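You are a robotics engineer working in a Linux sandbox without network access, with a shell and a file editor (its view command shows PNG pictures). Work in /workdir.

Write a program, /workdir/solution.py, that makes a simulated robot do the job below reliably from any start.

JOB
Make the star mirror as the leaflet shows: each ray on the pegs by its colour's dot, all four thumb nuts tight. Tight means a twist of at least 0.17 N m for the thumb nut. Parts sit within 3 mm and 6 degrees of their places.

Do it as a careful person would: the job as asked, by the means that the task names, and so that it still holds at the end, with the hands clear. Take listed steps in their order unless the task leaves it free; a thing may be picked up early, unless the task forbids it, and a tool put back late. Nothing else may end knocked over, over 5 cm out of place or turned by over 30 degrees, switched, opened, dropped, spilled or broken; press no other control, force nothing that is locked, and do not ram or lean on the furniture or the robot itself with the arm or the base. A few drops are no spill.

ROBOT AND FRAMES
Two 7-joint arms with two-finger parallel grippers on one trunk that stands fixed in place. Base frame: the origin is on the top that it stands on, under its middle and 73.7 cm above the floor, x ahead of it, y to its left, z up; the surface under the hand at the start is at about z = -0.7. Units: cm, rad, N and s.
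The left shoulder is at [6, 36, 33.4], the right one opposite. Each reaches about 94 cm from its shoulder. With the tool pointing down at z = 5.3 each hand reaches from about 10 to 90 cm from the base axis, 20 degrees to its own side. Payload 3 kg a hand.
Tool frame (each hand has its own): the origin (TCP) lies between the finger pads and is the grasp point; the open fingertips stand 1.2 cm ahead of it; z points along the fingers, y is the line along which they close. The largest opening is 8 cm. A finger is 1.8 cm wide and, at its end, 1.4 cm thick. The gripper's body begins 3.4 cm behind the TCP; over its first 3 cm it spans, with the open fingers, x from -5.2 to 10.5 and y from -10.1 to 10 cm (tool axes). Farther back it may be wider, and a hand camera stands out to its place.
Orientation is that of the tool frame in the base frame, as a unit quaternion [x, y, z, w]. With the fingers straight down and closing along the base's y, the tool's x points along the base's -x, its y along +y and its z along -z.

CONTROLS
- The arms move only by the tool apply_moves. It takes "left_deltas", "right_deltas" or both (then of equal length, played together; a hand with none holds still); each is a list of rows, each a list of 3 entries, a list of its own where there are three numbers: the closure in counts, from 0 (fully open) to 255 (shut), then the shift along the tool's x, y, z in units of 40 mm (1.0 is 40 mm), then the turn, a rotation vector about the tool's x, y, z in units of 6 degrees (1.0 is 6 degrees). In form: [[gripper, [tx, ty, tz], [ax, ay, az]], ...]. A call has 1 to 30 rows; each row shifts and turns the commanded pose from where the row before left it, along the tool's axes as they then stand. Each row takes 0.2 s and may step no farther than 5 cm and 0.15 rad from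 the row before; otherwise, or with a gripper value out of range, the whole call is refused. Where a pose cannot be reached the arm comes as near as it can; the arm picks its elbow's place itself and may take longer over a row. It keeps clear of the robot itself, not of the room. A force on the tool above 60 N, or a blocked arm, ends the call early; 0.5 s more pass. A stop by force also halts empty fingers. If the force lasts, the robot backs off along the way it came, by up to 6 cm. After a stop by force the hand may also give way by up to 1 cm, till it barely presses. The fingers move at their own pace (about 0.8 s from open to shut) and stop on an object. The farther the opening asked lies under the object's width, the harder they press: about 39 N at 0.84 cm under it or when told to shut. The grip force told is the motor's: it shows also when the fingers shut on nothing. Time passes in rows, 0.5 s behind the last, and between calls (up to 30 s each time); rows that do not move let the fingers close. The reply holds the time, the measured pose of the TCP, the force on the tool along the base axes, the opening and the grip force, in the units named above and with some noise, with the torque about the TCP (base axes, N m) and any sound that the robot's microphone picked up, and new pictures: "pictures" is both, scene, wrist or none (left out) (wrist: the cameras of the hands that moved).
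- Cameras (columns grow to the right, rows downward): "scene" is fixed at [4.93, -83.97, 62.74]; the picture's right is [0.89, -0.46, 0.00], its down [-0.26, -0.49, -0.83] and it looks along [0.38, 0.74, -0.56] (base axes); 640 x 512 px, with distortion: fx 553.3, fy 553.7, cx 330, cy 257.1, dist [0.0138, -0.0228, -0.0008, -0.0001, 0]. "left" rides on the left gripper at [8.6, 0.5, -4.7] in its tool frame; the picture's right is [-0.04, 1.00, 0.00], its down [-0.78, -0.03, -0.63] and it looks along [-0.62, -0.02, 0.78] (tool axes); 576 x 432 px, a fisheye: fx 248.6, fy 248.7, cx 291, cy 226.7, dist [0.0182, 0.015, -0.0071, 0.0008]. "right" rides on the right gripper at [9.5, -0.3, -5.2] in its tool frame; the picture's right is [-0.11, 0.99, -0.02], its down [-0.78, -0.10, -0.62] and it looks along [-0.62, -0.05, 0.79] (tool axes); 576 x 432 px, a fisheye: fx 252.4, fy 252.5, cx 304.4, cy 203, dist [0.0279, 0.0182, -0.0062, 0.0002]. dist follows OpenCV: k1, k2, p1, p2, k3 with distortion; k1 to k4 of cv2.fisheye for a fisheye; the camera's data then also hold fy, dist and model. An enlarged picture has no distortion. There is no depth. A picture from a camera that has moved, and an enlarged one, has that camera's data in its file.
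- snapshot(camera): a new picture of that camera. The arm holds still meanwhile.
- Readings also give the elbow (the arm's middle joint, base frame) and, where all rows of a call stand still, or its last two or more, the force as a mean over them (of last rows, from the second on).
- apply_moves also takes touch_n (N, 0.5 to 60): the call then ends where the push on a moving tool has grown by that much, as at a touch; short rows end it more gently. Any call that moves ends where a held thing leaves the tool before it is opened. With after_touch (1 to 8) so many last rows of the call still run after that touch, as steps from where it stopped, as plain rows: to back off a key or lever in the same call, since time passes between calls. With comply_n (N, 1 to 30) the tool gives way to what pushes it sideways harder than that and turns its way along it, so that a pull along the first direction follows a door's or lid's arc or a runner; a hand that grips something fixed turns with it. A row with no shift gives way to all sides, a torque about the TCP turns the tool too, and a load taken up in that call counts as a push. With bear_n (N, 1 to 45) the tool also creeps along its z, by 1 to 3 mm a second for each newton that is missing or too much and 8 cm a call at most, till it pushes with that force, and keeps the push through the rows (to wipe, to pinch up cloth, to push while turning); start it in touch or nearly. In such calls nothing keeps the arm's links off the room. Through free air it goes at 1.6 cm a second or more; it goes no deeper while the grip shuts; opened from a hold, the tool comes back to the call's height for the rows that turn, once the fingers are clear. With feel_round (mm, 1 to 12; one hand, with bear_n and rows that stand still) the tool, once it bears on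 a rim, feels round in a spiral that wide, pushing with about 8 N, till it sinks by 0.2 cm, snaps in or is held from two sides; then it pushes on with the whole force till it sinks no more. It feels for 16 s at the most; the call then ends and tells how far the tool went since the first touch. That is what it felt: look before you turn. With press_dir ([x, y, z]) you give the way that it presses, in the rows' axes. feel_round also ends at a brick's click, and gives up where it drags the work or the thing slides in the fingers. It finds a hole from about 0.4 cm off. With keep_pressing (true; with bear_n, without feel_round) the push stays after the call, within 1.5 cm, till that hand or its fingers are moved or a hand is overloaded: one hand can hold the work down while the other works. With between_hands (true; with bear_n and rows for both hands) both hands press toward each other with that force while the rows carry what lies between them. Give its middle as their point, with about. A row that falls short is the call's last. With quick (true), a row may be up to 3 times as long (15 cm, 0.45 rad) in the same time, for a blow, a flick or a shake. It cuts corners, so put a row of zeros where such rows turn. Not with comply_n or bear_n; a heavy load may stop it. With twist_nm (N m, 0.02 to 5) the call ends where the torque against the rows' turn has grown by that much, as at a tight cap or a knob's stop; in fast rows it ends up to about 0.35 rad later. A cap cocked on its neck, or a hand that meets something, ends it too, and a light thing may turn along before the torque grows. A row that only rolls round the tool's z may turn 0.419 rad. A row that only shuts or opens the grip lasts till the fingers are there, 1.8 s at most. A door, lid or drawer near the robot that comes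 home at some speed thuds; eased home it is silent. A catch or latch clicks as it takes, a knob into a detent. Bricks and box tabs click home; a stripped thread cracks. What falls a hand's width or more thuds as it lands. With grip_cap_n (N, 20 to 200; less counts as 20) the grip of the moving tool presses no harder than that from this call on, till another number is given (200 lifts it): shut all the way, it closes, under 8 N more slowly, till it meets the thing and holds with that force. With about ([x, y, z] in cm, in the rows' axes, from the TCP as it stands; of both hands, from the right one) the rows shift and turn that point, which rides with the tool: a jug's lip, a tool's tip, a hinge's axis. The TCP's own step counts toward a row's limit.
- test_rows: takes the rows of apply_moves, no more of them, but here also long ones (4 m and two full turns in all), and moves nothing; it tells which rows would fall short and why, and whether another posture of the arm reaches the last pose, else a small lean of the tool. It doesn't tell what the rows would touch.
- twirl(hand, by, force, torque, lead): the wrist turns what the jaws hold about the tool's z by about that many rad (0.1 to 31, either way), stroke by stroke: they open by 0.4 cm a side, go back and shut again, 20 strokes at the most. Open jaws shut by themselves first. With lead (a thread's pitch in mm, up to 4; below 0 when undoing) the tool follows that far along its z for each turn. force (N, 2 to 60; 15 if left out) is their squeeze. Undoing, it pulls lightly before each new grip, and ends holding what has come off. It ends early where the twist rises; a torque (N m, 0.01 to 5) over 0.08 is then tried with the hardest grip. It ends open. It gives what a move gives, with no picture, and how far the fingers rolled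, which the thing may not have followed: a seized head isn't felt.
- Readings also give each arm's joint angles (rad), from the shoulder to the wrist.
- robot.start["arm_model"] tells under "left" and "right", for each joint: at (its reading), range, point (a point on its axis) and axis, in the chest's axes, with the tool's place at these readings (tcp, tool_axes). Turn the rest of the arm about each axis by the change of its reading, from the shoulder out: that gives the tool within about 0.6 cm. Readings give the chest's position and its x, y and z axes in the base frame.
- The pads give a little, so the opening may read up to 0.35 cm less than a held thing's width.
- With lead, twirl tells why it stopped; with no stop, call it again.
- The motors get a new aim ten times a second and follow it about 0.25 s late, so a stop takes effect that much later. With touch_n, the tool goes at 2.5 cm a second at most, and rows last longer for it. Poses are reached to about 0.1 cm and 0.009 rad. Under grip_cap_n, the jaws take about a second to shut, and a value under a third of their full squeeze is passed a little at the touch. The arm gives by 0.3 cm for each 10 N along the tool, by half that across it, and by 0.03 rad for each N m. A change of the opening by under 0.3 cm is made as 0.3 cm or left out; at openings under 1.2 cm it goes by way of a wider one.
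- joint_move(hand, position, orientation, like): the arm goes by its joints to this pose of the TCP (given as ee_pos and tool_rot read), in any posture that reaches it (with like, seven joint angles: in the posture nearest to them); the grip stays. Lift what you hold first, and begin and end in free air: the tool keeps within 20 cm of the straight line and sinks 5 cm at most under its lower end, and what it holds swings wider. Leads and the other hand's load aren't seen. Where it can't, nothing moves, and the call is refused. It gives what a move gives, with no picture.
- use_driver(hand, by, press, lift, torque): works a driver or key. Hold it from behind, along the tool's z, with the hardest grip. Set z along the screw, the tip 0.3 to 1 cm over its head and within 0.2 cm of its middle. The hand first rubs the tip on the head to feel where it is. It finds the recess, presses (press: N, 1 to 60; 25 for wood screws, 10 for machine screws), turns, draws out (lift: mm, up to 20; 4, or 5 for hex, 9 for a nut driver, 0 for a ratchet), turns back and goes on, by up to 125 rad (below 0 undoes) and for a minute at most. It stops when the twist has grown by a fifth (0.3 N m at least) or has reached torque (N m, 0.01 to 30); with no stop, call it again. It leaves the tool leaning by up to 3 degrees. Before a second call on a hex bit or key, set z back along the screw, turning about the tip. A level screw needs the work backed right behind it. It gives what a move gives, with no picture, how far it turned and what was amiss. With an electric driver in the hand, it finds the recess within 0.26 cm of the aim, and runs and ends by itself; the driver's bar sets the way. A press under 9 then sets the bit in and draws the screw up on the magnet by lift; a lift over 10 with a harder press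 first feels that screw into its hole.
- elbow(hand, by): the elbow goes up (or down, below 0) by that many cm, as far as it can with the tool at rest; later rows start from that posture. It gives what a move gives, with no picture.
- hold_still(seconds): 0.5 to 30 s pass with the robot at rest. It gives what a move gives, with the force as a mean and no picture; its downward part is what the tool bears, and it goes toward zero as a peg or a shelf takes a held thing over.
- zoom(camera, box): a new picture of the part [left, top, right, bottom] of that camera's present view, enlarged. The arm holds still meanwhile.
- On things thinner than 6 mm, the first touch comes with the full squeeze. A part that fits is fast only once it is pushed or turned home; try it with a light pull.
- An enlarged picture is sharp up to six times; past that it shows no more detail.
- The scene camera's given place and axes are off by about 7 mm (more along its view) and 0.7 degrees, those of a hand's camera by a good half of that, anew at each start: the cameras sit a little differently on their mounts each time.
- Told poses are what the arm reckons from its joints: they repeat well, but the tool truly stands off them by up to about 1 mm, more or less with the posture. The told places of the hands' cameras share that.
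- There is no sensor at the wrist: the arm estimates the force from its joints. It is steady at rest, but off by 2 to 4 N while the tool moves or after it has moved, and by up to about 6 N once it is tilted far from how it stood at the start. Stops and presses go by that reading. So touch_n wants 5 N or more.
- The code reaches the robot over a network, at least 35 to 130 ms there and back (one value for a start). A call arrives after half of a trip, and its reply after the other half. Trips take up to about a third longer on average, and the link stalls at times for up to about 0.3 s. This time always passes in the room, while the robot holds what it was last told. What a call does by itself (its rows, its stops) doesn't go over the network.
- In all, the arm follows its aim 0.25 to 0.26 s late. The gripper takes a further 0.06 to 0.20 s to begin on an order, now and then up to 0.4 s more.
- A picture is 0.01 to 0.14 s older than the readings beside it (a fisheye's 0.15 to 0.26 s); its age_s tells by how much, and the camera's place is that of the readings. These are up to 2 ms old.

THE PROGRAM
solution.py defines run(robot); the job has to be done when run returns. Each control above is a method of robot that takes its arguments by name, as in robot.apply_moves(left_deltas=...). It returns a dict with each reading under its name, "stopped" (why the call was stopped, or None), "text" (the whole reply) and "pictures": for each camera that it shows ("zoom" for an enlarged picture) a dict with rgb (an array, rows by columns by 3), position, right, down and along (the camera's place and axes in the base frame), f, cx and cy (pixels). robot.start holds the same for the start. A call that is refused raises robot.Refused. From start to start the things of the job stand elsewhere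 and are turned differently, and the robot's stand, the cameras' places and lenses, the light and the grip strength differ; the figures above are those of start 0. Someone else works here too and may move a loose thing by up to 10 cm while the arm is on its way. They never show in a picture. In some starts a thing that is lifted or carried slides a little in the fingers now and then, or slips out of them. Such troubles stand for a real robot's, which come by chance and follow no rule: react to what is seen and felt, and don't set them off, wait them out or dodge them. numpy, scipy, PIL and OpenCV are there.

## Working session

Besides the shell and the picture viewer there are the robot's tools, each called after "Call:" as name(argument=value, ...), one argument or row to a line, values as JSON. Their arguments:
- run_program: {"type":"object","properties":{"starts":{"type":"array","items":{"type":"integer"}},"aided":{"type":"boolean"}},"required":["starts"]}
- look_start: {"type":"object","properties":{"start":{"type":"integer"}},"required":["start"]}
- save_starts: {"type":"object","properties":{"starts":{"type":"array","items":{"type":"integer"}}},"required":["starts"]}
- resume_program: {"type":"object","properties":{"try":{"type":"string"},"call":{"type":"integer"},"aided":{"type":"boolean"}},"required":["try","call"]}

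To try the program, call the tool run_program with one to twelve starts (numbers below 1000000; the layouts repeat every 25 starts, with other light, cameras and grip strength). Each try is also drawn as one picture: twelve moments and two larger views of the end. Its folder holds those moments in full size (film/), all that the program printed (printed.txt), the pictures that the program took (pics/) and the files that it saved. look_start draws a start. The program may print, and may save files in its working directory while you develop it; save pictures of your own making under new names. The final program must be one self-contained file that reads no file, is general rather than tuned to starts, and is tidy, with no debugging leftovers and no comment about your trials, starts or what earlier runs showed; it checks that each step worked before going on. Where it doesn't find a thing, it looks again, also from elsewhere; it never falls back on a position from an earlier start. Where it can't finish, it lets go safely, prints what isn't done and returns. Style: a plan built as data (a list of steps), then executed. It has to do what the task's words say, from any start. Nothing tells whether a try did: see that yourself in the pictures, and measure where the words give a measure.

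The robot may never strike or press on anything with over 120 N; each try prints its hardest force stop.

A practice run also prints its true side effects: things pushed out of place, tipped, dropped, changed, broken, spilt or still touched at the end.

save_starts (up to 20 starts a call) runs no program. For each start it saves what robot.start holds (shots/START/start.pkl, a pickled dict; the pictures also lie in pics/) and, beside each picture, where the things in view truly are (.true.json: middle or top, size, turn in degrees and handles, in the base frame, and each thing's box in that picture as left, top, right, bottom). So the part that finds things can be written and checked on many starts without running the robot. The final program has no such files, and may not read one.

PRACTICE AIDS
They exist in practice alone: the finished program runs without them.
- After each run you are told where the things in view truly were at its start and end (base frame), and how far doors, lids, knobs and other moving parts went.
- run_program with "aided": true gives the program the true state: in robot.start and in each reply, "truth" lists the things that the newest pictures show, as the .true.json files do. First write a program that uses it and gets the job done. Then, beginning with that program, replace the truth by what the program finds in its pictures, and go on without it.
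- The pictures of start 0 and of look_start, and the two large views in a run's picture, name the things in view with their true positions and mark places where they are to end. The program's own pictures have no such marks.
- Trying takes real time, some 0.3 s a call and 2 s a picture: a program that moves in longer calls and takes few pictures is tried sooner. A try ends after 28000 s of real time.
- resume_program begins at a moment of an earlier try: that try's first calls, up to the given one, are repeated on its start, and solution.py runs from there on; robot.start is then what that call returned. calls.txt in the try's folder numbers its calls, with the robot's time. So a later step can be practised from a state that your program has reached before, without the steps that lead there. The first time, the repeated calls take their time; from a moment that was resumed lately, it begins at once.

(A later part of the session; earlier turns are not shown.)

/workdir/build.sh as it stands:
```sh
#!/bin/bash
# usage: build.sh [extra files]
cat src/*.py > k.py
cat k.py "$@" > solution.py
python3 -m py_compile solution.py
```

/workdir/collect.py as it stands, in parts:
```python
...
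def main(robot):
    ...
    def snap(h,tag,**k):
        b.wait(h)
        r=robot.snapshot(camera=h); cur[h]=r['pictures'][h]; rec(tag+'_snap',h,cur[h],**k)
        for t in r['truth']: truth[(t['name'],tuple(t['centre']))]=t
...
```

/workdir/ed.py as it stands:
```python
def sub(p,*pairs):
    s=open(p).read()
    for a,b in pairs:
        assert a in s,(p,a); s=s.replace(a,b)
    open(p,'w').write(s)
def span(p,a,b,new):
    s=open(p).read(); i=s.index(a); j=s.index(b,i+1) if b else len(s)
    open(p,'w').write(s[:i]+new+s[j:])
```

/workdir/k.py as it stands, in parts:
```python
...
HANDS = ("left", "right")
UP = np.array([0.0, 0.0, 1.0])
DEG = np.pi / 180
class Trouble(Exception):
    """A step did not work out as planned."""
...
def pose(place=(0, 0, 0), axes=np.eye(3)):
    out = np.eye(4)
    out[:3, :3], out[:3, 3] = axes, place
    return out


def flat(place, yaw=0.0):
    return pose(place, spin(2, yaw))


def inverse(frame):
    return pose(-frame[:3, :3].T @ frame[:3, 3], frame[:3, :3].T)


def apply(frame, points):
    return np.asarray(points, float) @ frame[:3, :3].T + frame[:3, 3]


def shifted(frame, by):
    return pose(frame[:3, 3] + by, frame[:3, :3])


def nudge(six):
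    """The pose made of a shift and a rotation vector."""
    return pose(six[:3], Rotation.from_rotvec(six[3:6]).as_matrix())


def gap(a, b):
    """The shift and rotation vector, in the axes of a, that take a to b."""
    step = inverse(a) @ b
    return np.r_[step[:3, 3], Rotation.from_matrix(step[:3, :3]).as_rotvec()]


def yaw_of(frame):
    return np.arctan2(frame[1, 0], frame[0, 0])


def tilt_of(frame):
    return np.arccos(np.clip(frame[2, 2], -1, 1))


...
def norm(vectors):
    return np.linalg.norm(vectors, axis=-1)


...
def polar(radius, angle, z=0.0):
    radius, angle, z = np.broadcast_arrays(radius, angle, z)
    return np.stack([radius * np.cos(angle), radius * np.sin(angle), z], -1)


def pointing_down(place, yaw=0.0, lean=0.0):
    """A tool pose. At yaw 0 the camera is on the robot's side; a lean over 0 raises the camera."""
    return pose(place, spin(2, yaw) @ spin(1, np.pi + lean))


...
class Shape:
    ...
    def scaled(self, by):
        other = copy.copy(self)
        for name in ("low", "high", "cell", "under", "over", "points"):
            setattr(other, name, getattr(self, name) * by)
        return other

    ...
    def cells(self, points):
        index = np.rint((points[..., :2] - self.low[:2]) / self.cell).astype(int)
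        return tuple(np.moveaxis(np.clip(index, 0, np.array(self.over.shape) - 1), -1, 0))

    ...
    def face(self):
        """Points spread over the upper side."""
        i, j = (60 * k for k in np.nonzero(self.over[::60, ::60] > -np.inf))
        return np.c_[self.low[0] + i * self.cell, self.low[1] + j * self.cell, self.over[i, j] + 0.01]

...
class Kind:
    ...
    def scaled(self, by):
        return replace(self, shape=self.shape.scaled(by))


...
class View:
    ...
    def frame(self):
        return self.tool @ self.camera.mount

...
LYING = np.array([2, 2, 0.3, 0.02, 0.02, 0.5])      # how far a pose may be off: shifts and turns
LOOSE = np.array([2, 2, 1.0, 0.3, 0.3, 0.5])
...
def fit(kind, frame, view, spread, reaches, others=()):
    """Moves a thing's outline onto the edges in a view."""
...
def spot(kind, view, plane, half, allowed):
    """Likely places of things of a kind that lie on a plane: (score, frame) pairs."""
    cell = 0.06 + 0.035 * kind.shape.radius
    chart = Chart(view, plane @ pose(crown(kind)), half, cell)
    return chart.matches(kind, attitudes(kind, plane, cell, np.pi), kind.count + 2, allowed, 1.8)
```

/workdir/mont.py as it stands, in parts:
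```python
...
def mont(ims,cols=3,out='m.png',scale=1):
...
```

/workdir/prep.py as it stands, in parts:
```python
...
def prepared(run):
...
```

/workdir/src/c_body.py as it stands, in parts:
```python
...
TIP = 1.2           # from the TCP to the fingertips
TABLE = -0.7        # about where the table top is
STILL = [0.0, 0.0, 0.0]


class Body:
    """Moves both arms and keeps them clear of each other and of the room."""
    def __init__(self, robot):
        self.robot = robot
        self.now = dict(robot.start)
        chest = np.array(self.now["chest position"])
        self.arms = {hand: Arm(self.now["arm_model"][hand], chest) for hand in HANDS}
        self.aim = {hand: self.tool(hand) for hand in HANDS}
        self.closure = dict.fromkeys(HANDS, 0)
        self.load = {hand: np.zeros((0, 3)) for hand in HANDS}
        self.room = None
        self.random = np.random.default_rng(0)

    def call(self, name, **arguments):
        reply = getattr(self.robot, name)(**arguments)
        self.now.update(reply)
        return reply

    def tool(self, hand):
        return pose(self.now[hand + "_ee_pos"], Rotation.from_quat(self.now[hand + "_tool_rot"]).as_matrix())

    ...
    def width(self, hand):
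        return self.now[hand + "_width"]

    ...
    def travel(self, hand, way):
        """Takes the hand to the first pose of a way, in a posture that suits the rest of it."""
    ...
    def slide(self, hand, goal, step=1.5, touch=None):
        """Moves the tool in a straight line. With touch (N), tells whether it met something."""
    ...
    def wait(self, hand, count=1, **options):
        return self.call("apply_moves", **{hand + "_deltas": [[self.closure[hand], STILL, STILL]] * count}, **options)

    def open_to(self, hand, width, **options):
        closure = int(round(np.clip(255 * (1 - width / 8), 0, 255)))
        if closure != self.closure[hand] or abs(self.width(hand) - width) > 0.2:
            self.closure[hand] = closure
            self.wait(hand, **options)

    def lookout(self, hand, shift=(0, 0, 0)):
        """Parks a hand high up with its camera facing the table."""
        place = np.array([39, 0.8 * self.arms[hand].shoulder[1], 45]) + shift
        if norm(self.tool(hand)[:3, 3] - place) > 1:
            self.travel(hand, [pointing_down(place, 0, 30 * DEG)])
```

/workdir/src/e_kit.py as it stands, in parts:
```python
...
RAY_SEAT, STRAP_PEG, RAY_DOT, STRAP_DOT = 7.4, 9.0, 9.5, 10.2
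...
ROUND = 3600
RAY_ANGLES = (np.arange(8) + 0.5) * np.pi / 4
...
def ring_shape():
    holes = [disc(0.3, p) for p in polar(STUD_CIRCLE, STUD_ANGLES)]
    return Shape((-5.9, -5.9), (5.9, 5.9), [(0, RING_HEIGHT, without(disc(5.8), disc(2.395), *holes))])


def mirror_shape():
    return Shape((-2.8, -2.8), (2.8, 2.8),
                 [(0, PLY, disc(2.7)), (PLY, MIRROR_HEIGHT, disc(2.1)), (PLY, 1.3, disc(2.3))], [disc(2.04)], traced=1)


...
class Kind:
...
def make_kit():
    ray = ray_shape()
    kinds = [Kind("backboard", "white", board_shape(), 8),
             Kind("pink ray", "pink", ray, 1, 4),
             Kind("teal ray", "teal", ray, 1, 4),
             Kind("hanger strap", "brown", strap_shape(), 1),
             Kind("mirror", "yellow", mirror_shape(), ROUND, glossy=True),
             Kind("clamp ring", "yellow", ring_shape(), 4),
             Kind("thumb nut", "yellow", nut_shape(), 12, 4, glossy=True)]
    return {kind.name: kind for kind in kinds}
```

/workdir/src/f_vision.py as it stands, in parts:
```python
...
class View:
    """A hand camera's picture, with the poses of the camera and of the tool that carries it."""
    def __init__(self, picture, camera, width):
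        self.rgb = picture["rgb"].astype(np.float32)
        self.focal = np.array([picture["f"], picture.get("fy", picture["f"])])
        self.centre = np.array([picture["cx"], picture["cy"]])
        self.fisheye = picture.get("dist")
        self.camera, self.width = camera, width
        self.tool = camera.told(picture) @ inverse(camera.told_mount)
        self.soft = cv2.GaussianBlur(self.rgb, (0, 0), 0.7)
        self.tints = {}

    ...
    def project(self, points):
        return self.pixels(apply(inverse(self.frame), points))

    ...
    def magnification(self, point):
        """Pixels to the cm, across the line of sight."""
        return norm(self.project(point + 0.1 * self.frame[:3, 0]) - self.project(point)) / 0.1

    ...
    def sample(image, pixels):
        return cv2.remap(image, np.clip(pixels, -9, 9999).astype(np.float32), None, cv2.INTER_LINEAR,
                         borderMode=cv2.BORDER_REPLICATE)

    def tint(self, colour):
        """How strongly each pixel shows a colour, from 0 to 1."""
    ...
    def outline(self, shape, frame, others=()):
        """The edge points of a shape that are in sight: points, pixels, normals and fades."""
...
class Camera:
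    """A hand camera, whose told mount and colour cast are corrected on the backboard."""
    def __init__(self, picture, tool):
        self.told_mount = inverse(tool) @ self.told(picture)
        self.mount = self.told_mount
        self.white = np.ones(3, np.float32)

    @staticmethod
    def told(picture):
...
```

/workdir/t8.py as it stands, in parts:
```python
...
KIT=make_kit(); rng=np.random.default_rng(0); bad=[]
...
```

View /workdir/m.png

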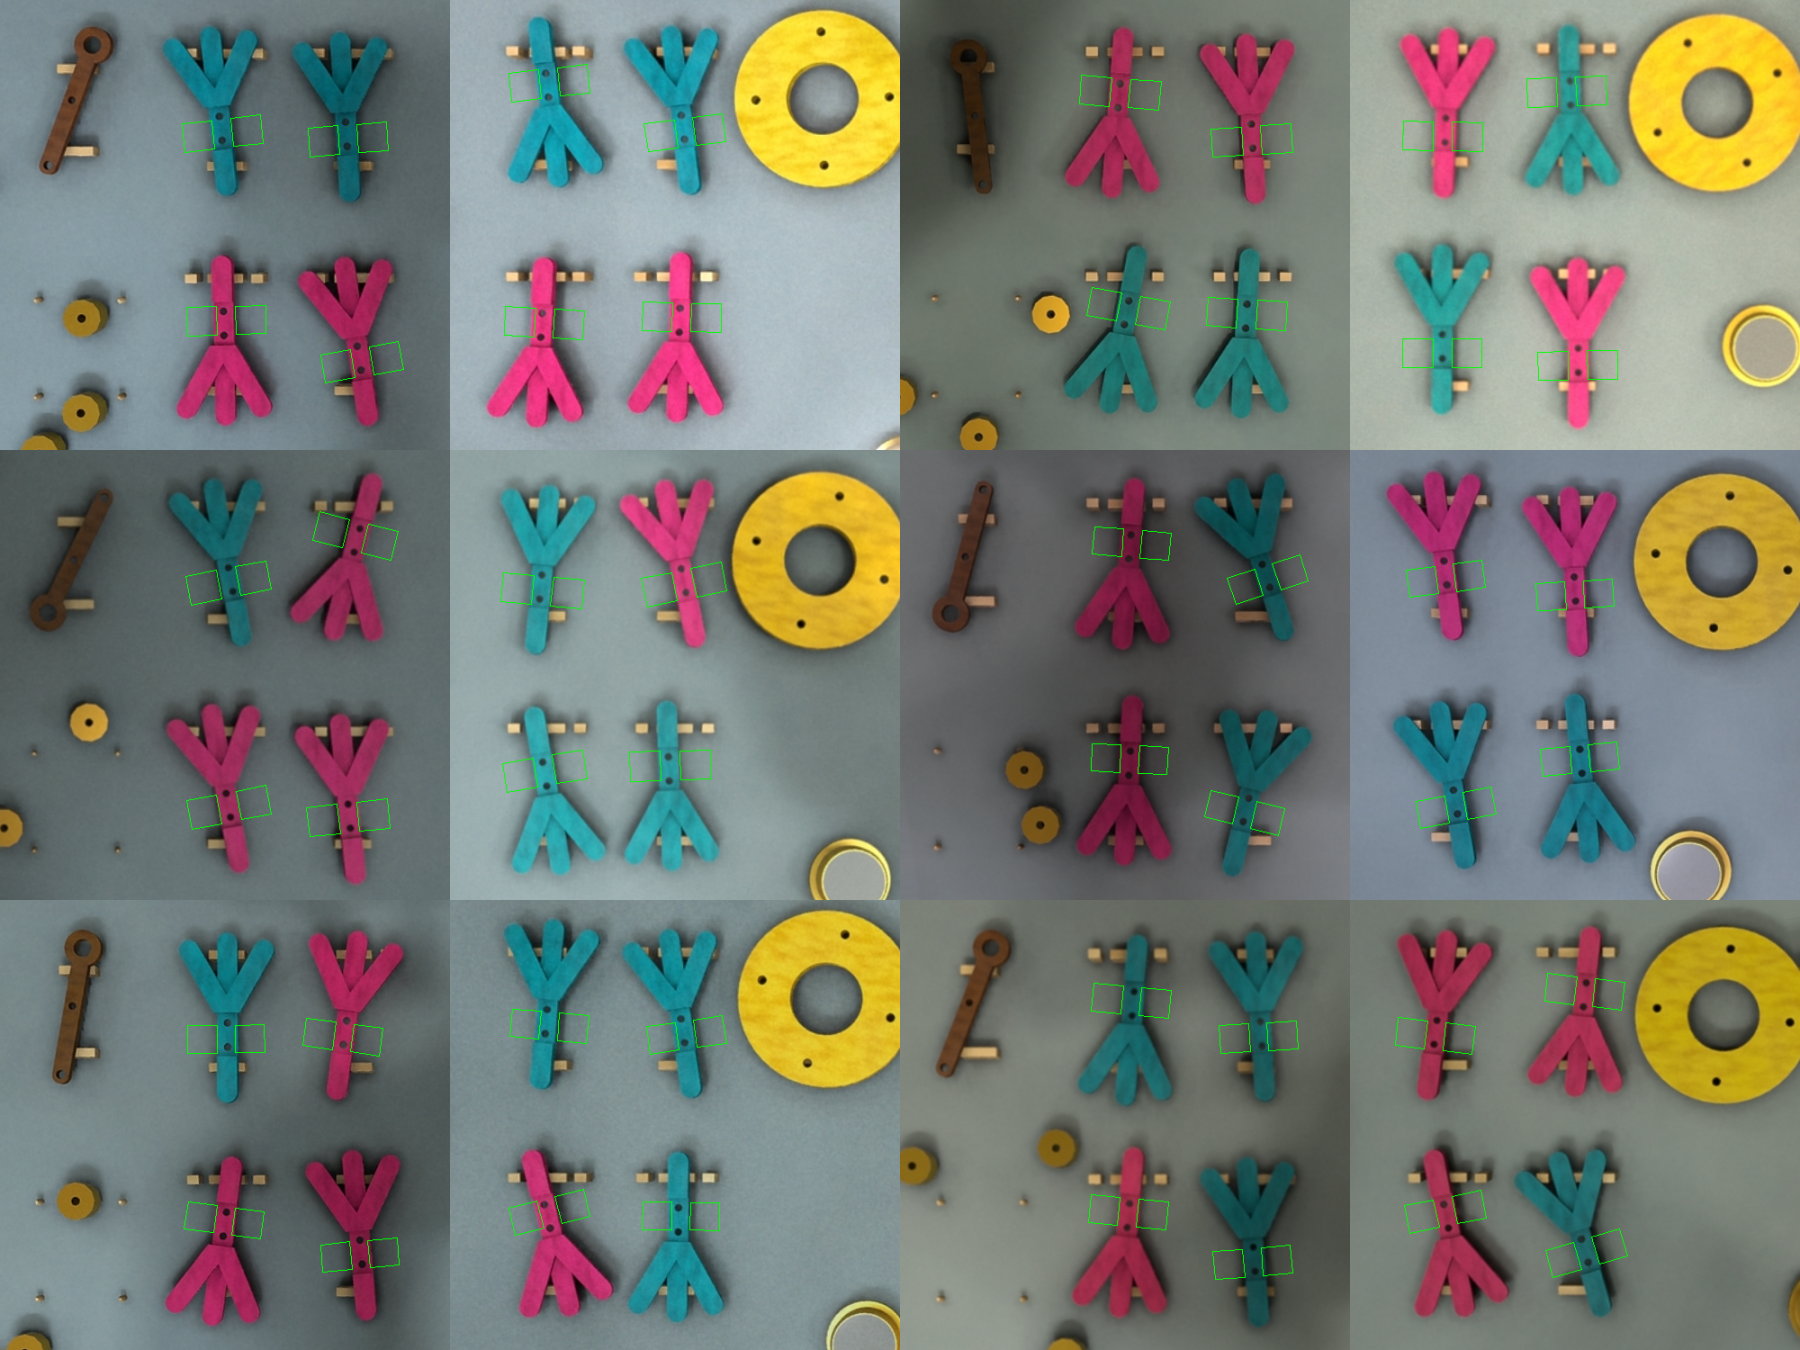

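```bash
cd /workdir && cat > t12.py <<'E'
from t8 import *
ims=[]
for run in RUNS[::3]:
    L,cams,B,s=prepared(run); T=L[-1]['truth']
    t=[t for t in T if t['name']=='leaflet'][0]; print(apply(inverse(B['left']),t['centre']),t['size'],s)
    es=[e for e in L if e['tag']=='look_snap']
    ims+=[e['v'].rgb[...,::-1].astype('u1') for e in es]
mont(ims,4,scale=.8)
E
python3 t12.py
```

```text
[26.611  0.292 11.825] [42.8, 19.6, 27.0] 0.9509796155490526
[27.455  0.206 10.61 ] [39.2, 18.0, 24.8] 0.9817836713474257
[27.49  -4.256 11.971] [43.4, 19.9, 27.4] 0.9635406864228171
[28.243 -0.115 11.681] [42.1, 19.3, 26.6] 0.9281582581509963
```

View /workdir/m.png

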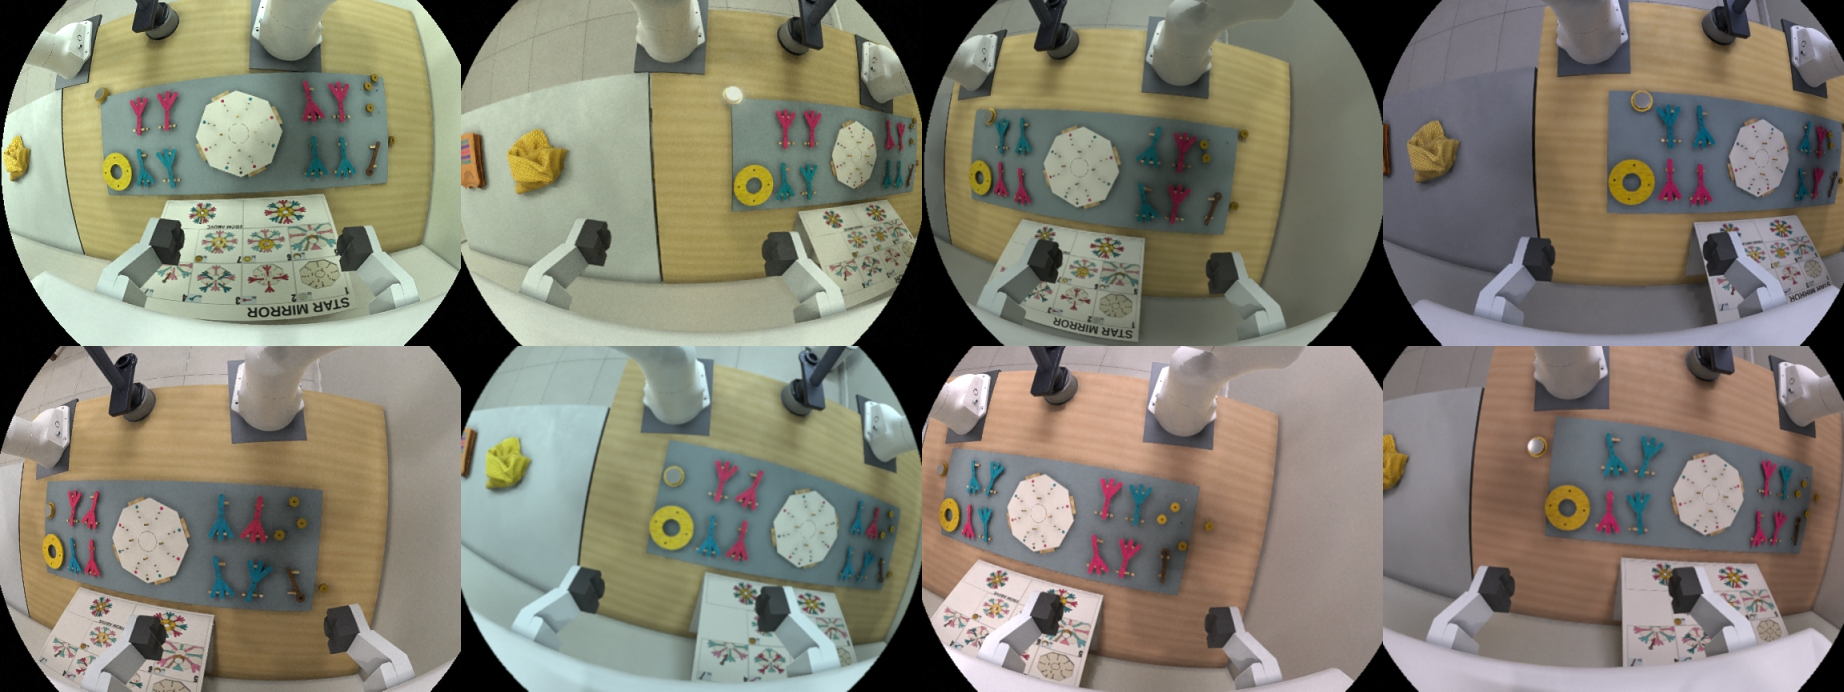

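```bash
cd /workdir && cat > t13.py <<'E'
from t8 import *
for run in RUNS:
    L,cams,B,s=prepared(run); K=KIT['backboard'].scaled(s); o=[]
    es=[e for e in L if e['tag'].startswith('cal')]
    for a,b in zip(es[::2],es[1::2]):
        r=[fit(K,B[a['hand']],e['v'],LOOSE,(.3,.15,.07)) for e in (a,b)]
        o.append([r[0].score,r[1].score,*(a['v'].frame[:3,:3].T@(r[0].frame[:3,3]-r[1].frame[:3,3]))])
    print(run,np.mean(o,0),np.std(o,0)[2:],end=' ')
    K=KIT['backboard'].scaled(.95)
    for e in L:
        if e['tag']=='look_snap':
            cams[e['hand']].white=np.ones(3,'f4'); cams[e['hand']].mount=cams[e['hand']].told_mount
            c=spot(K,e['v'],pose((40,0,1)),(35,60),lambda p:p[...,0]>10)
            print([(round(float(a),2),round(float(norm(f[:2,3]-B['left'][:2,3])),1)) for a,f in c[:2]],end='')
    print()
E
python3 t13.py
```

```text
runs/009_start10 [ 0.953  0.979 -0.023 -0.024  0.004] [0.006 0.007 0.002] [(0.53, 0.4), (0.19, 30.7)][(0.54, 0.5), (0.2, 8.6)]
runs/009_start5 [ 0.923  0.971 -0.022 -0.025  0.002] [0.006 0.009 0.005] [(0.49, 0.5), (0.21, 30.0)][(0.59, 0.9), (0.21, 8.2)]
runs/010_start25 [ 0.945  0.971 -0.023 -0.023 -0.   ] [0.006 0.007 0.004] [(0.53, 0.2), (0.16, 8.0)][(0.54, 0.2), (0.21, 8.4)]
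runs/010_start26 [ 0.946  0.978 -0.022 -0.024  0.004] [0.006 0.008 0.002] [(0.48, 0.6), (0.19, 8.1)][(0.63, 0.7), (0.18, 9.3)]
runs/010_start28 [ 0.964  0.974 -0.023 -0.025  0.005] [0.005 0.007 0.004] [(0.45, 0.9), (0.19, 27.6)][(0.63, 0.9), (0.2, 9.4)]
runs/010_start36 [ 0.94   0.979 -0.024 -0.024 -0.   ] [0.007 0.005 0.005] [(0.52, 0.3), (0.21, 50.5)][(0.54, 1.3), (0.21, 51.8)]
runs/010_start4 [ 0.948  0.984 -0.025 -0.023 -0.001] [0.008 0.005 0.005] [(0.57, 0.9), (0.2, 40.4)][(0.54, 0.8), (0.19, 31.1)]
runs/010_start7 [ 0.944  0.978 -0.022 -0.023  0.001] [0.007 0.007 0.004] [(0.61, 0.3), (0.2, 30.5)][(0.65, 0.3), (0.2, 31.6)]
runs/010_start8 [ 0.943  0.976 -0.023 -0.024 -0.001] [0.006 0.005 0.003] [(0.46, 0.8), (0.21, 32.4)][(0.54, 0.6), (0.17, 6.2)]
runs/010_start9 [ 0.951  0.976 -0.025 -0.023  0.002] [0.006 0.006 0.003] [(0.53, 0.5), (0.19, 29.9)][(0.55, 0.4), (0.21, 31.3)]
```

```bash
cd /workdir && rm runs/*/cal.pkl; python3 - <<'E'
from ed import *
sub('src/f_vision.py',('np.array([picture["cx"], picture["cy"]])','np.array([picture["cx"], picture["cy"]]) - 0.5'),
("        self.white = np.ones(3, np.float32)\n","        self.white = np.ones(3, np.float32)\n        self.lens = View(picture, self, 0)\n"))
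E
cat > src/h_bench.py <<'E'
# ---------------------------------------------------------------- what lies where

FOUND = 0.55        # the least score of a thing that counts as seen


@dataclass(eq=False)
class Part:
    kind: Kind
    frame: np.ndarray
    seat: np.ndarray = None                         # its pose on the backboard, once it is fitted
    misses: list = field(default_factory=list)      # the tool poses at which a grip failed

    @property
    def centre(self):
        return apply(self.frame, self.kind.shape.middle)


class Bench:
    """Finds the backboard and the parts with the hand cameras and keeps track of them."""

    def __init__(self, body):
        self.body = body
        self.cameras = {hand: Camera(body.now["pictures"][hand], body.tool(hand)) for hand in HANDS}
        self.nominal = make_kit()
        self.board, self.parts = None, []
        self.rescale(0.95)

    def rescale(self, scale):
        self.scale = scale
        self.kit = {name: kind.scaled(scale) for name, kind in self.nominal.items()}

    def on_board(self, frame):
        """Turns a pose on the nominal backboard into one in the base frame."""
        return self.board @ pose(frame[:3, 3] * self.scale, frame[:3, :3])

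    def solids(self, but=None):
        return [(part.kind.shape, part.frame) for part in self.parts if part is not but]

    def look(self, hand, centre=None, radius=0.0):
        """A picture by a hand's camera; with a centre, enlarged around that place."""
        body, camera = self.body, self.cameras[hand]
        body.rest(hand)
        if centre is not None:
            eye = inverse(body.tool(hand) @ camera.mount)
            seen = apply(eye, centre)
            pixels = camera.lens.pixels(seen + polar(radius, np.arange(8) * np.pi / 4))
            size = np.array(camera.lens.rgb.shape[1::-1])
            box = np.clip([pixels.min(0), pixels.max(0)], 0, size - 1).astype(int)
            if seen[2] > 0.4 * norm(seen) and np.diff(box, axis=0).min() > 12:
                picture = body.call("zoom", camera=hand, box=box.ravel().tolist())["pictures"]["zoom"]
                return View(picture, camera, body.width(hand))
        return View(body.call("snapshot", camera=hand)["pictures"][hand], camera, body.width(hand))

    def sight(self, hand, kind, frame, within, yaw_range, **options):
        view = self.look(hand, apply(frame, kind.shape.middle), 1.05 * kind.shape.radius + within)
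        return locate(kind, frame, view, within, yaw_range, **options)

    def shades(self, view, image, points):
        """The mean of an image in small patches of the backboard, given by their nominal places."""
        patches = points[:, None] + polar(0.2, np.arange(6))
        return view.sample(image, view.project(apply(self.board, patches * self.scale))).mean(1)

    def find_board(self):
        kind = self.kit["backboard"]
        for shift in LOOKOUT_SHIFTS:
            spots = []
            for hand in HANDS:
                self.body.lookout(hand, shift)
            for hand in HANDS:
                found = spot(kind, self.look(hand), pose((40, 0, 1)), (35, 60), lambda p: p[..., 0] > 10)
                spots += [(abs(frame[1, 3] - self.body.tool(hand)[1, 3]), hand, frame) for _, frame in found[:1]]
            for _, hand, frame in sorted(spots, key=lambda s: s[0]):
                view = self.look(hand, frame[:3, 3], 14)
                sighting = locate(kind, frame, view, 2, np.pi, spread=LYING * (1, 1, 10, 1, 1, 1))
                if sighting.score > FOUND:
                    self.board = sighting.frame
                    corners = np.arange(8) * np.pi / 4
                    brown = corners[self.shades(view, view.soft, polar(STRAP_DOT, corners)).sum(1).argmin()]
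                    self.board = self.body.room = flat(frame[:3, 3], yaw_of(sighting.frame) + brown)
                    return
        raise Trouble("the backboard is nowhere in sight")

    def calibrate(self, hand):
        """Measures a camera's mount and colour cast, and the board's pose and scale, from several sides."""
        body, camera, kind = self.body, self.cameras[hand], self.kit["backboard"]
        side, views, seen = np.sign(body.arms[hand].shoulder[1]), [], []
        for x, y, z, yaw in ((0, 5, 19, 0), (0, 5, 10, 0), (0, -4, 10, 0), (0, 0, 9, -1.2), (0, 0, 9, 1.2), (0, 0, 8, 0)):
            body.travel(hand, [pointing_down(self.board[:3, 3] + (x, side * y, z), side * yaw)])
            view = self.look(hand, self.board[:3, 3], 9.5)
            sighting = locate(kind, self.board, view, 2.5, 0.05, tilts=(0,))
            if sighting.score > FOUND:
                views.append(view)
                seen.append(inverse(view.frame) @ sighting.frame)
        if len(views) < 5:
            raise Trouble(f"the {hand} camera does not see the backboard well")

        def costs(x):
            mount, board = camera.told_mount @ nudge(x[:6]), self.board @ flat(x[6:9], x[9])
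            gaps = [gap(board, view.tool @ mount @ pose(frame[:3, 3] * (1 + x[10]), frame[:3, :3]))
                    for view, frame in zip(views, seen)]
            return np.r_[(gaps / np.repeat([0.02, 0.002], 3)).ravel(), x[:6] / np.repeat([0.5, 0.01], 3)]

        x = least_squares(costs, np.zeros(11), method="lm").x
        camera.mount, self.board = camera.told_mount @ nudge(x[:6]), self.board @ flat(x[6:9], x[9])
        self.rescale(self.scale * (1 + x[10]))
        white = np.median([self.shades(view, view.soft, polar(3.4, RAY_ANGLES)) for view in views], (0, 1))
        camera.white = (white / white.max()).astype(np.float32)
        self.feel_height(hand)

    def feel_height(self, hand):
        """Touches the board's middle with the fingertips, which ties the camera's heights to theirs."""
        body, centre = self.body, self.board[:3, 3]
        way = [pointing_down(centre + (TIP + z) * UP, yaw_of(self.board)) for z in (6, 2, -2)]
        body.open_to(hand, 0.6)
        body.travel(hand, way[:2])
        body.slide(hand, way[1])
        if not body.slide(hand, way[2], 0.2, TOUCH):
            raise Trouble("the fingers did not find the backboard")
        rise = (body.tool(hand)[2, 3] - TIP - centre[2]) * UP
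        self.board = body.room = shifted(self.board, rise)
        self.cameras[hand].mount = shifted(self.cameras[hand].mount, -rise)
        body.slide(hand, way[0])

    def refresh_board(self, hand):
        """Measures the board anew, which also takes up the arm's own error in this posture."""
        spread = np.array([0.1, 0.1, 0.05, 0.0002, 0.0002, 0.01])
        sighting = fit(self.kit["backboard"], self.board, self.look(hand), spread, (0.3, 0.2, 0.1), self.solids())
        if sighting.score > FOUND:
            self.board = flat(sighting.frame[:3, 3], yaw_of(sighting.frame))

    def dot_colours(self, hand):
        self.body.travel(hand, [pointing_down(self.board[:3, 3] + (3, 0, 16), 0, 20 * DEG)])
        view = self.look(hand, self.board[:3, 3], 11)
        pink, teal = (self.shades(view, view.tint(colour), polar(RAY_DOT, RAY_ANGLES)) for colour in ("pink", "teal"))
        return ["pink" if more > np.median(pink - teal) else "teal" for more in pink - teal]

    def first_colour(self, hand):
        """The colour of the rays in the leaflet's one drawing that has rays of a single colour."""
        self.body.travel(hand, [pointing_down(apply(self.board, (4, 0, 28)), yaw_of(self.board), -30 * DEG)])
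        view = self.look(hand, apply(self.board, (28, 0, 13)), 20)
        size = view.magnification(apply(self.board, (28, 0, 13)))
        pink, teal = (cv2.GaussianBlur((view.tint(colour) > 0.3).astype(np.float32), (0, 0), 1.6 * size)
                      for colour in ("pink", "teal"))
        return "pink" if (pink - 3 * teal).max() > (teal - 3 * pink).max() else "teal"

    def clashes(self, kind, frame):
        """Whether a known part already fills that place."""
        points = apply(frame, kind.shape.face())
        for part in self.parts:
            shape = part.kind.shape
            covered = (shape.over[shape.cells(apply(inverse(part.frame), points))] > 0).mean()
            if covered > 0.55 or norm((part.centre - points.mean(0))[:2]) < 0.8:
                return True
        return False

    def lacking(self, kinds):
        return [kind for kind in kinds if sum(part.kind is kind for part in self.parts) < kind.count]

    def survey(self, kinds):
        """Looks over the table, from several places if need be, for the parts not yet known."""
        tiles = [apply(self.board, (x, y, -0.8)) for x in (0, -20) for y in (-25, 25, -45, 45, 0)]

        def allowed(points):
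            return apply(inverse(self.board), points)[..., 0] < 24

        for shift, crosswise in itertools.product(LOOKOUT_SHIFTS, (False, True)):
            for hand in HANDS:
                self.body.lookout(hand, shift)
            for tile in tiles:
                hand = HANDS[int((tile[1] < 0) != crosswise)]
                view = self.look(hand, tile, 19)
                for kind in self.lacking(kinds):
                    for score, frame in spot(kind, view, flat(tile, yaw_of(self.board)), 20, allowed):
                        if score > 0.26 and self.lacking([kind]) and not self.clashes(kind, frame):
                            sighting = self.sight(hand, kind, frame, 1.2, 0.2 * kind.folds, tilts=(0.3, 0.6))
                            if sighting.score > FOUND and not self.clashes(kind, sighting.frame):
                                self.parts.append(Part(kind, sighting.frame))
                if not self.lacking(kinds):
                    return


E
python3 - <<'E'
from ed import *
sub('src/c_body.py',("STILL = [0.0, 0.0, 0.0]\n","TOUCH = 6           # N; the push that counts as a touch\nSTILL = [0.0, 0.0, 0.0]\nLOOKOUT_SHIFTS = ((0, 0, 0), (-5, 9, -6), (4, -9, -4))\n"),
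("        self.room = None\n","        self.room, self.rested = None, True\n"),
("        self.now.update(reply)\n",'        self.now.update(reply)\n        self.rested = name in ("hold_still", "snapshot", "zoom")\n'),
("    def open_to(",'''    def rest(self, hand):
        """Lets the arm come to rest, since a picture is a little older than the readings."""
        if not self.rested:
            self.wait(hand)

    def open_to('''))
sub('src/e_kit.py',('''             Kind("mirror", "yellow", mirror_shape(), ROUND, glossy=True),
             Kind("clamp ring", "yellow", ring_shape(), 4),
''','''             Kind("clamp ring", "yellow", ring_shape(), 4),
             Kind("mirror", "yellow", mirror_shape(), ROUND, glossy=True),
'''))
E
cat > dev.py <<'E'
# ---- development logging
import sys,pickle,time,traceback,functools
np.set_printoptions(suppress=True,precision=2,linewidth=200)
DEV=dict(n=0,depth=0,body=None)
def short(x):
    if isinstance(x,np.ndarray) and x.shape==(4,4): return '<%.2f %.2f %.2f y%.1f t%.1f>'%(*x[:3,3],yaw_of(x)/DEG,min(tilt_of(x),np.pi-tilt_of(x))/DEG)
    if isinstance(x,Kind): return x.name
    if isinstance(x,Part): return x.kind.name+short(x.frame)
    if isinstance(x,Sighting): return 'S%.2f%s'%(x.score,short(x.frame))
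    if isinstance(x,(float,np.floating)): return '%.2f'%x
    if isinstance(x,(list,tuple)): return '['+' '.join(short(y) for y in x[:8])+']'
    if isinstance(x,(str,int,bool,np.bool_,np.ndarray)) or x is None: return str(x)
    if type(x).__name__ in('Grip','Move','Step','Hold'): return '{'+' '.join(short(v) for v in vars(x).values())+'}'
    return ''
def say(*a): print(' '*DEV['depth']+' '.join(x if isinstance(x,str) else short(x) for x in a),flush=True)
def logged(f,enter=True):
    @functools.wraps(f)
    def g(*a,**k):
        head=f.__name__+' '+' '.join(short(x) for x in a)
        if enter: say('%s @%.0f #%d'%(head,DEV['body'].now['clock'] if DEV['body'] else 0,DEV['n']))
        DEV['depth']+=1
        try: r=f(*a,**k)
        except Exception as e: say('!!',f.__name__,repr(e)); raise
        finally: DEV['depth']-=1
        if not enter: say(head,'->',r)
        elif r is not None: say(' ->',r)
        return r
    return g
_call=Body.call
def call(self,name,**k):
    DEV['body']=self; r=_call(self,name,**k); DEV['n']+=1
    if r.get('stopped') or name=='twirl' or 'sound' in r['text'].lower(): say('  #%d'%DEV['n'],name,str(r.get('stopped'))[:100],[l for l in r['text'].split('\n') if not l.startswith(('left_','right_','clock','chest'))] if name=='twirl' or 'sound' in r['text'].lower() else '',*[self.tool(h) for h in HANDS if h+'_deltas' in k or k.get('hand')==h])
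    return r
Body.call=call
_locate=locate
def locate(kind,frame,view,*a,**k):
    t=time.time(); r=_locate(kind,frame,view,*a,**k); say('locate #%d'%DEV['n'],kind,frame,'->',r,'d',gap(frame,r.frame)*[1,1,1,57,57,57],'%.1fs'%(time.time()-t))
    im=view.rgb[...,::-1].astype('u1').copy()
    for p in view.outline(kind.shape,r.frame,k.get('others',()))[1]: cv2.circle(im,tuple(np.rint(p).astype(int)),1,(0,255,0),-1)
    cv2.putText(im,'%d %.2f'%(DEV['n'],r.score),(5,25),0,.9,(0,0,255),2); cv2.imwrite('v%04d.jpg'%DEV['n'],im)
    if r.score<.75:
        v=copy.copy(view); v.tints={}; v.soft=None; v.rgb=v.rgb.astype('u1'); c=v.camera; v.camera=None
        pickle.dump((kind.name,kind.shape.radius,frame,vars(v),c.mount,c.white,a,{x:y for x,y in k.items() if x!='others'},[(s.high,f) for s,f in k.get('others',())]),open('v%04d.pkl'%DEV['n'],'wb'))
    return r
def instrument(cls,names,enter=True):
    for n in names.split():
        if hasattr(cls,n): setattr(cls,n,logged(getattr(cls,n),enter))
instrument(Bench,'find_board calibrate survey dot_colours first_colour')
_rb=Bench.refresh_board
def rb(self,hand):
    b=self.board; _rb(self,hand); say('board',gap(b,self.board)[[0,1,2,5]]*[1,1,1,57],'' if b is not self.board else 'FAILED')
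Bench.refresh_board=rb
def wrapped(main):
    def run(robot):
        old=sys.stdout; sys.stdout=open('log.txt','w'); t=time.time()
        try: main(robot)
        except Exception: traceback.print_exc(file=sys.stdout); print('CRASH',file=old)
        finally:
            print('END',time.time()-t,DEV['body'].now['clock']); sys.stdout.close(); sys.stdout=old
    return run
E
cat > x1.py <<'E'
@wrapped
def run(robot):
    body=Body(robot); bench=Bench(body)
    for h in HANDS: body.slide(h,shifted(body.tool(h),UP*(36-body.tool(h)[2,3])),4)
    bench.find_board()
    near=HANDS[int(bench.board[1,3]<0)]
    for h in sorted(HANDS,key=lambda h:h==near):
        bench.calibrate(h); say(bench.board,'%.4f'%(bench.scale*22.736))
        if h==near: bench.dot_colours(h); bench.first_colour(h)
        body.lookout(h); body.open_to(h,8)
    bench.survey(list(bench.kit.values())[1:])
    for p in bench.parts: say(p,p.centre)
E
./build.sh dev.py x1.py
```

```text
(no output)
```

Call:
run_program(
  starts=[50,35,32],
)

```text
start 50: the program ran to its end; ended at 93 s after 91 calls; force stops 0; side effects: none; picture: runs/011_start50/film.png
truly, at the start (base frame, cm): forked ray middle [28.1, 21.5, 1.1], turned 15.0 degrees; forked ray middle [31.0, -22.4, 1.1], turned -166.0 degrees; forked ray middle [45.6, -29.4, 1.1], turned 16.0 degrees; forked ray middle [44.6, -21.1, 1.1], turned -1.0 degrees; forked ray middle [28.0, 14.0, 1.1], turned 10.0 degrees; forked ray middle [41.9, 22.5, 1.1], turned 15.0 degrees; forked ray middle [42.8, 14.8, 1.1], turned 170.0 degrees; forked ray middle [31.9, -29.9, 1.1], turned -174.0 degrees; hanger strap middle [41.4, 31.8, 1.1], turned 68.0 degrees; round mirror middle [27.0, -41.5, 0.9], turned -39.0 degrees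; clamp ring middle [46.4, -38.0, 1.2], turned -102.0 degrees; thumb nut middle [31.5, 30.2, 0.8], turned -47.0 degrees; thumb nut middle [28.6, 39.1, -0.1], turned 166.0 degrees; leaflet middle [64.8, -1.3, 13.5], turned -87.0 degrees; eight-sided backboard middle [36.8, -3.8, 1.6], turned -86.0 degrees; mirror kit board middle [36.8, -3.8, 0.2], turned -86.0 degrees
truly, at the end (base frame, cm): forked ray middle [28.1, 21.5, 1.1], turned 15.0 degrees; forked ray middle [31.0, -22.4, 1.1], turned -166.0 degrees; forked ray middle [45.6, -29.4, 1.1], turned 16.0 degrees; forked ray middle [44.6, -21.1, 1.1], turned -1.0 degrees; forked ray middle [28.0, 14.0, 1.1], turned 10.0 degrees; forked ray middle [41.9, 22.5, 1.1], turned 15.0 degrees; forked ray middle [42.8, 14.8, 1.1], turned 170.0 degrees; forked ray middle [31.9, -29.9, 1.1], turned -174.0 degrees; hanger strap middle [41.4, 31.8, 1.1], turned 68.0 degrees; round mirror middle [27.0, -41.5, 0.9], turned -39.0 degrees; clamp ring middle [46.4, -38.0, 1.2], turned -102.0 degrees; thumb nut middle [10.0, 25.3, -0.1], turned 132.0 degrees; thumb nut middle [24.6, 34.9, 0.8], turned -161.0 degrees; thumb nut middle [31.5, 30.2, 0.8], turned -47.0 degrees; thumb nut middle [28.6, 39.1, -0.1], turned 166.0 degrees

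start 35: the program ran to its end; ended at 96 s after 63 calls; force stops 0; side effects: none; picture: runs/011_start35/film.png
truly, at the start (base frame, cm): forked ray middle [28.3, -3.4, 1.2], turned -176.0 degrees; forked ray middle [37.8, 43.7, 1.2], turned 10.0 degrees; forked ray middle [27.1, 5.3, 1.2], turned -178.0 degrees; forked ray middle [42.3, 6.2, 1.2], turned -168.0 degrees; forked ray middle [23.8, 41.6, 1.2], turned 15.0 degrees; forked ray middle [37.4, 51.7, 1.2], turned 12.0 degrees; forked ray middle [23.0, 49.9, 1.2], turned -173.0 degrees; forked ray middle [42.6, -2.1, 1.2], turned 13.0 degrees; hanger strap middle [37.2, 60.9, 1.2], turned -105.0 degrees; round mirror middle [20.8, -18.5, 0.8], turned 36.0 degrees; clamp ring middle [44.1, -11.1, 1.3], turned -83.0 degrees; thumb nut middle [17.7, 58.3, 0.8], turned -176.0 degrees; thumb nut middle [14.9, 60.7, 0.8], turned -8.0 degrees; thumb nut middle [23.6, 58.9, 0.8], turned -1.0 degrees; thumb nut middle [31.6, 67.2, 0.1], turned 104.0 degrees; leaflet middle [59.3, 27.0, 12.9], turned -84.0 degrees
truly, at the end (base frame, cm): forked ray middle [28.3, -3.4, 1.2], turned -176.0 degrees; forked ray middle [37.8, 43.7, 1.2], turned 10.0 degrees; forked ray middle [27.1, 5.3, 1.2], turned -178.0 degrees; forked ray middle [42.3, 6.2, 1.2], turned -168.0 degrees; forked ray middle [23.8, 41.6, 1.2], turned 15.0 degrees; forked ray middle [37.4, 51.7, 1.2], turned 12.0 degrees; forked ray middle [23.0, 49.9, 1.2], turned -173.0 degrees; forked ray middle [42.6, -2.1, 1.2], turned 13.0 degrees; hanger strap middle [37.2, 60.9, 1.2], turned -105.0 degrees; round mirror middle [20.8, -18.5, 0.8], turned 36.0 degrees; clamp ring middle [44.1, -11.1, 1.3], turned -83.0 degrees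; thumb nut middle [17.7, 58.3, 0.8], turned -176.0 degrees; thumb nut middle [14.9, 60.7, 0.8], turned -8.0 degrees; thumb nut middle [23.6, 58.9, 0.8], turned -1.0 degrees; thumb nut middle [31.6, 67.2, 0.1], turned 104.0 degrees; eight-sided backboard middle [32.8, 24.2, 1.6], turned -84.0 degrees
CRASH

start 32: the program ran to its end; ended at 99 s after 87 calls; force stops 0; side effects: none; picture: runs/011_start32/film.png
truly, at the start (base frame, cm): forked ray middle [29.5, -0.8, 1.0], turned 180.0 degrees; forked ray middle [21.6, 43.3, 1.0], turned 10.0 degrees; forked ray middle [43.5, 1.8, 1.0], turned -160.0 degrees; forked ray middle [44.6, -6.2, 1.0], turned -158.0 degrees; forked ray middle [37.4, 37.2, 1.0], turned -166.0 degrees; forked ray middle [36.2, 45.6, 1.0], turned -169.0 degrees; forked ray middle [30.6, -8.5, 1.0], turned 10.0 degrees; forked ray middle [23.3, 34.9, 1.0], turned -153.0 degrees; hanger strap middle [34.5, 54.4, 1.0], turned 114.0 degrees; round mirror middle [26.9, -19.3, 0.8], turned -141.0 degrees; clamp ring middle [46.8, -15.4, 1.1], turned 97.0 degrees; thumb nut middle [24.4, 54.7, 0.7], turned -136.0 degrees; thumb nut middle [31.0, 58.7, 0.7], turned 18.0 degrees; leaflet middle [60.3, 23.2, 12.7], turned -80.0 degrees; eight-sided backboard middle [33.1, 18.3, 1.5], turned -80.0 degrees; mirror kit board middle [33.1, 18.3, 0.1], turned -80.0 degrees
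truly, at the end (base frame, cm): forked ray middle [29.5, -0.8, 1.0], turned 180.0 degrees; forked ray middle [21.6, 43.3, 1.0], turned 10.0 degrees; forked ray middle [43.5, 1.8, 1.0], turned -160.0 degrees; forked ray middle [44.6, -6.2, 1.0], turned -158.0 degrees; forked ray middle [37.4, 37.2, 1.0], turned -166.0 degrees; forked ray middle [36.2, 45.6, 1.0], turned -169.0 degrees; forked ray middle [30.6, -8.5, 1.0], turned 10.0 degrees; forked ray middle [23.3, 34.9, 1.0], turned -153.0 degrees; hanger strap middle [34.5, 54.4, 1.0], turned 114.0 degrees; round mirror middle [26.9, -19.3, 0.8], turned -141.0 degrees; clamp ring middle [46.8, -15.4, 1.1], turned 97.0 degrees; thumb nut middle [14.4, 49.0, 0.7], turned -154.0 degrees; thumb nut middle [17.8, 60.2, -0.1], turned 175.0 degrees; thumb nut middle [24.4, 54.7, 0.7], turned -136.0 degrees; thumb nut middle [31.0, 58.7, 0.7], turned 18.0 degrees; leaflet middle [60.3, 23.2, 12.7], turned -80.0 degrees
```

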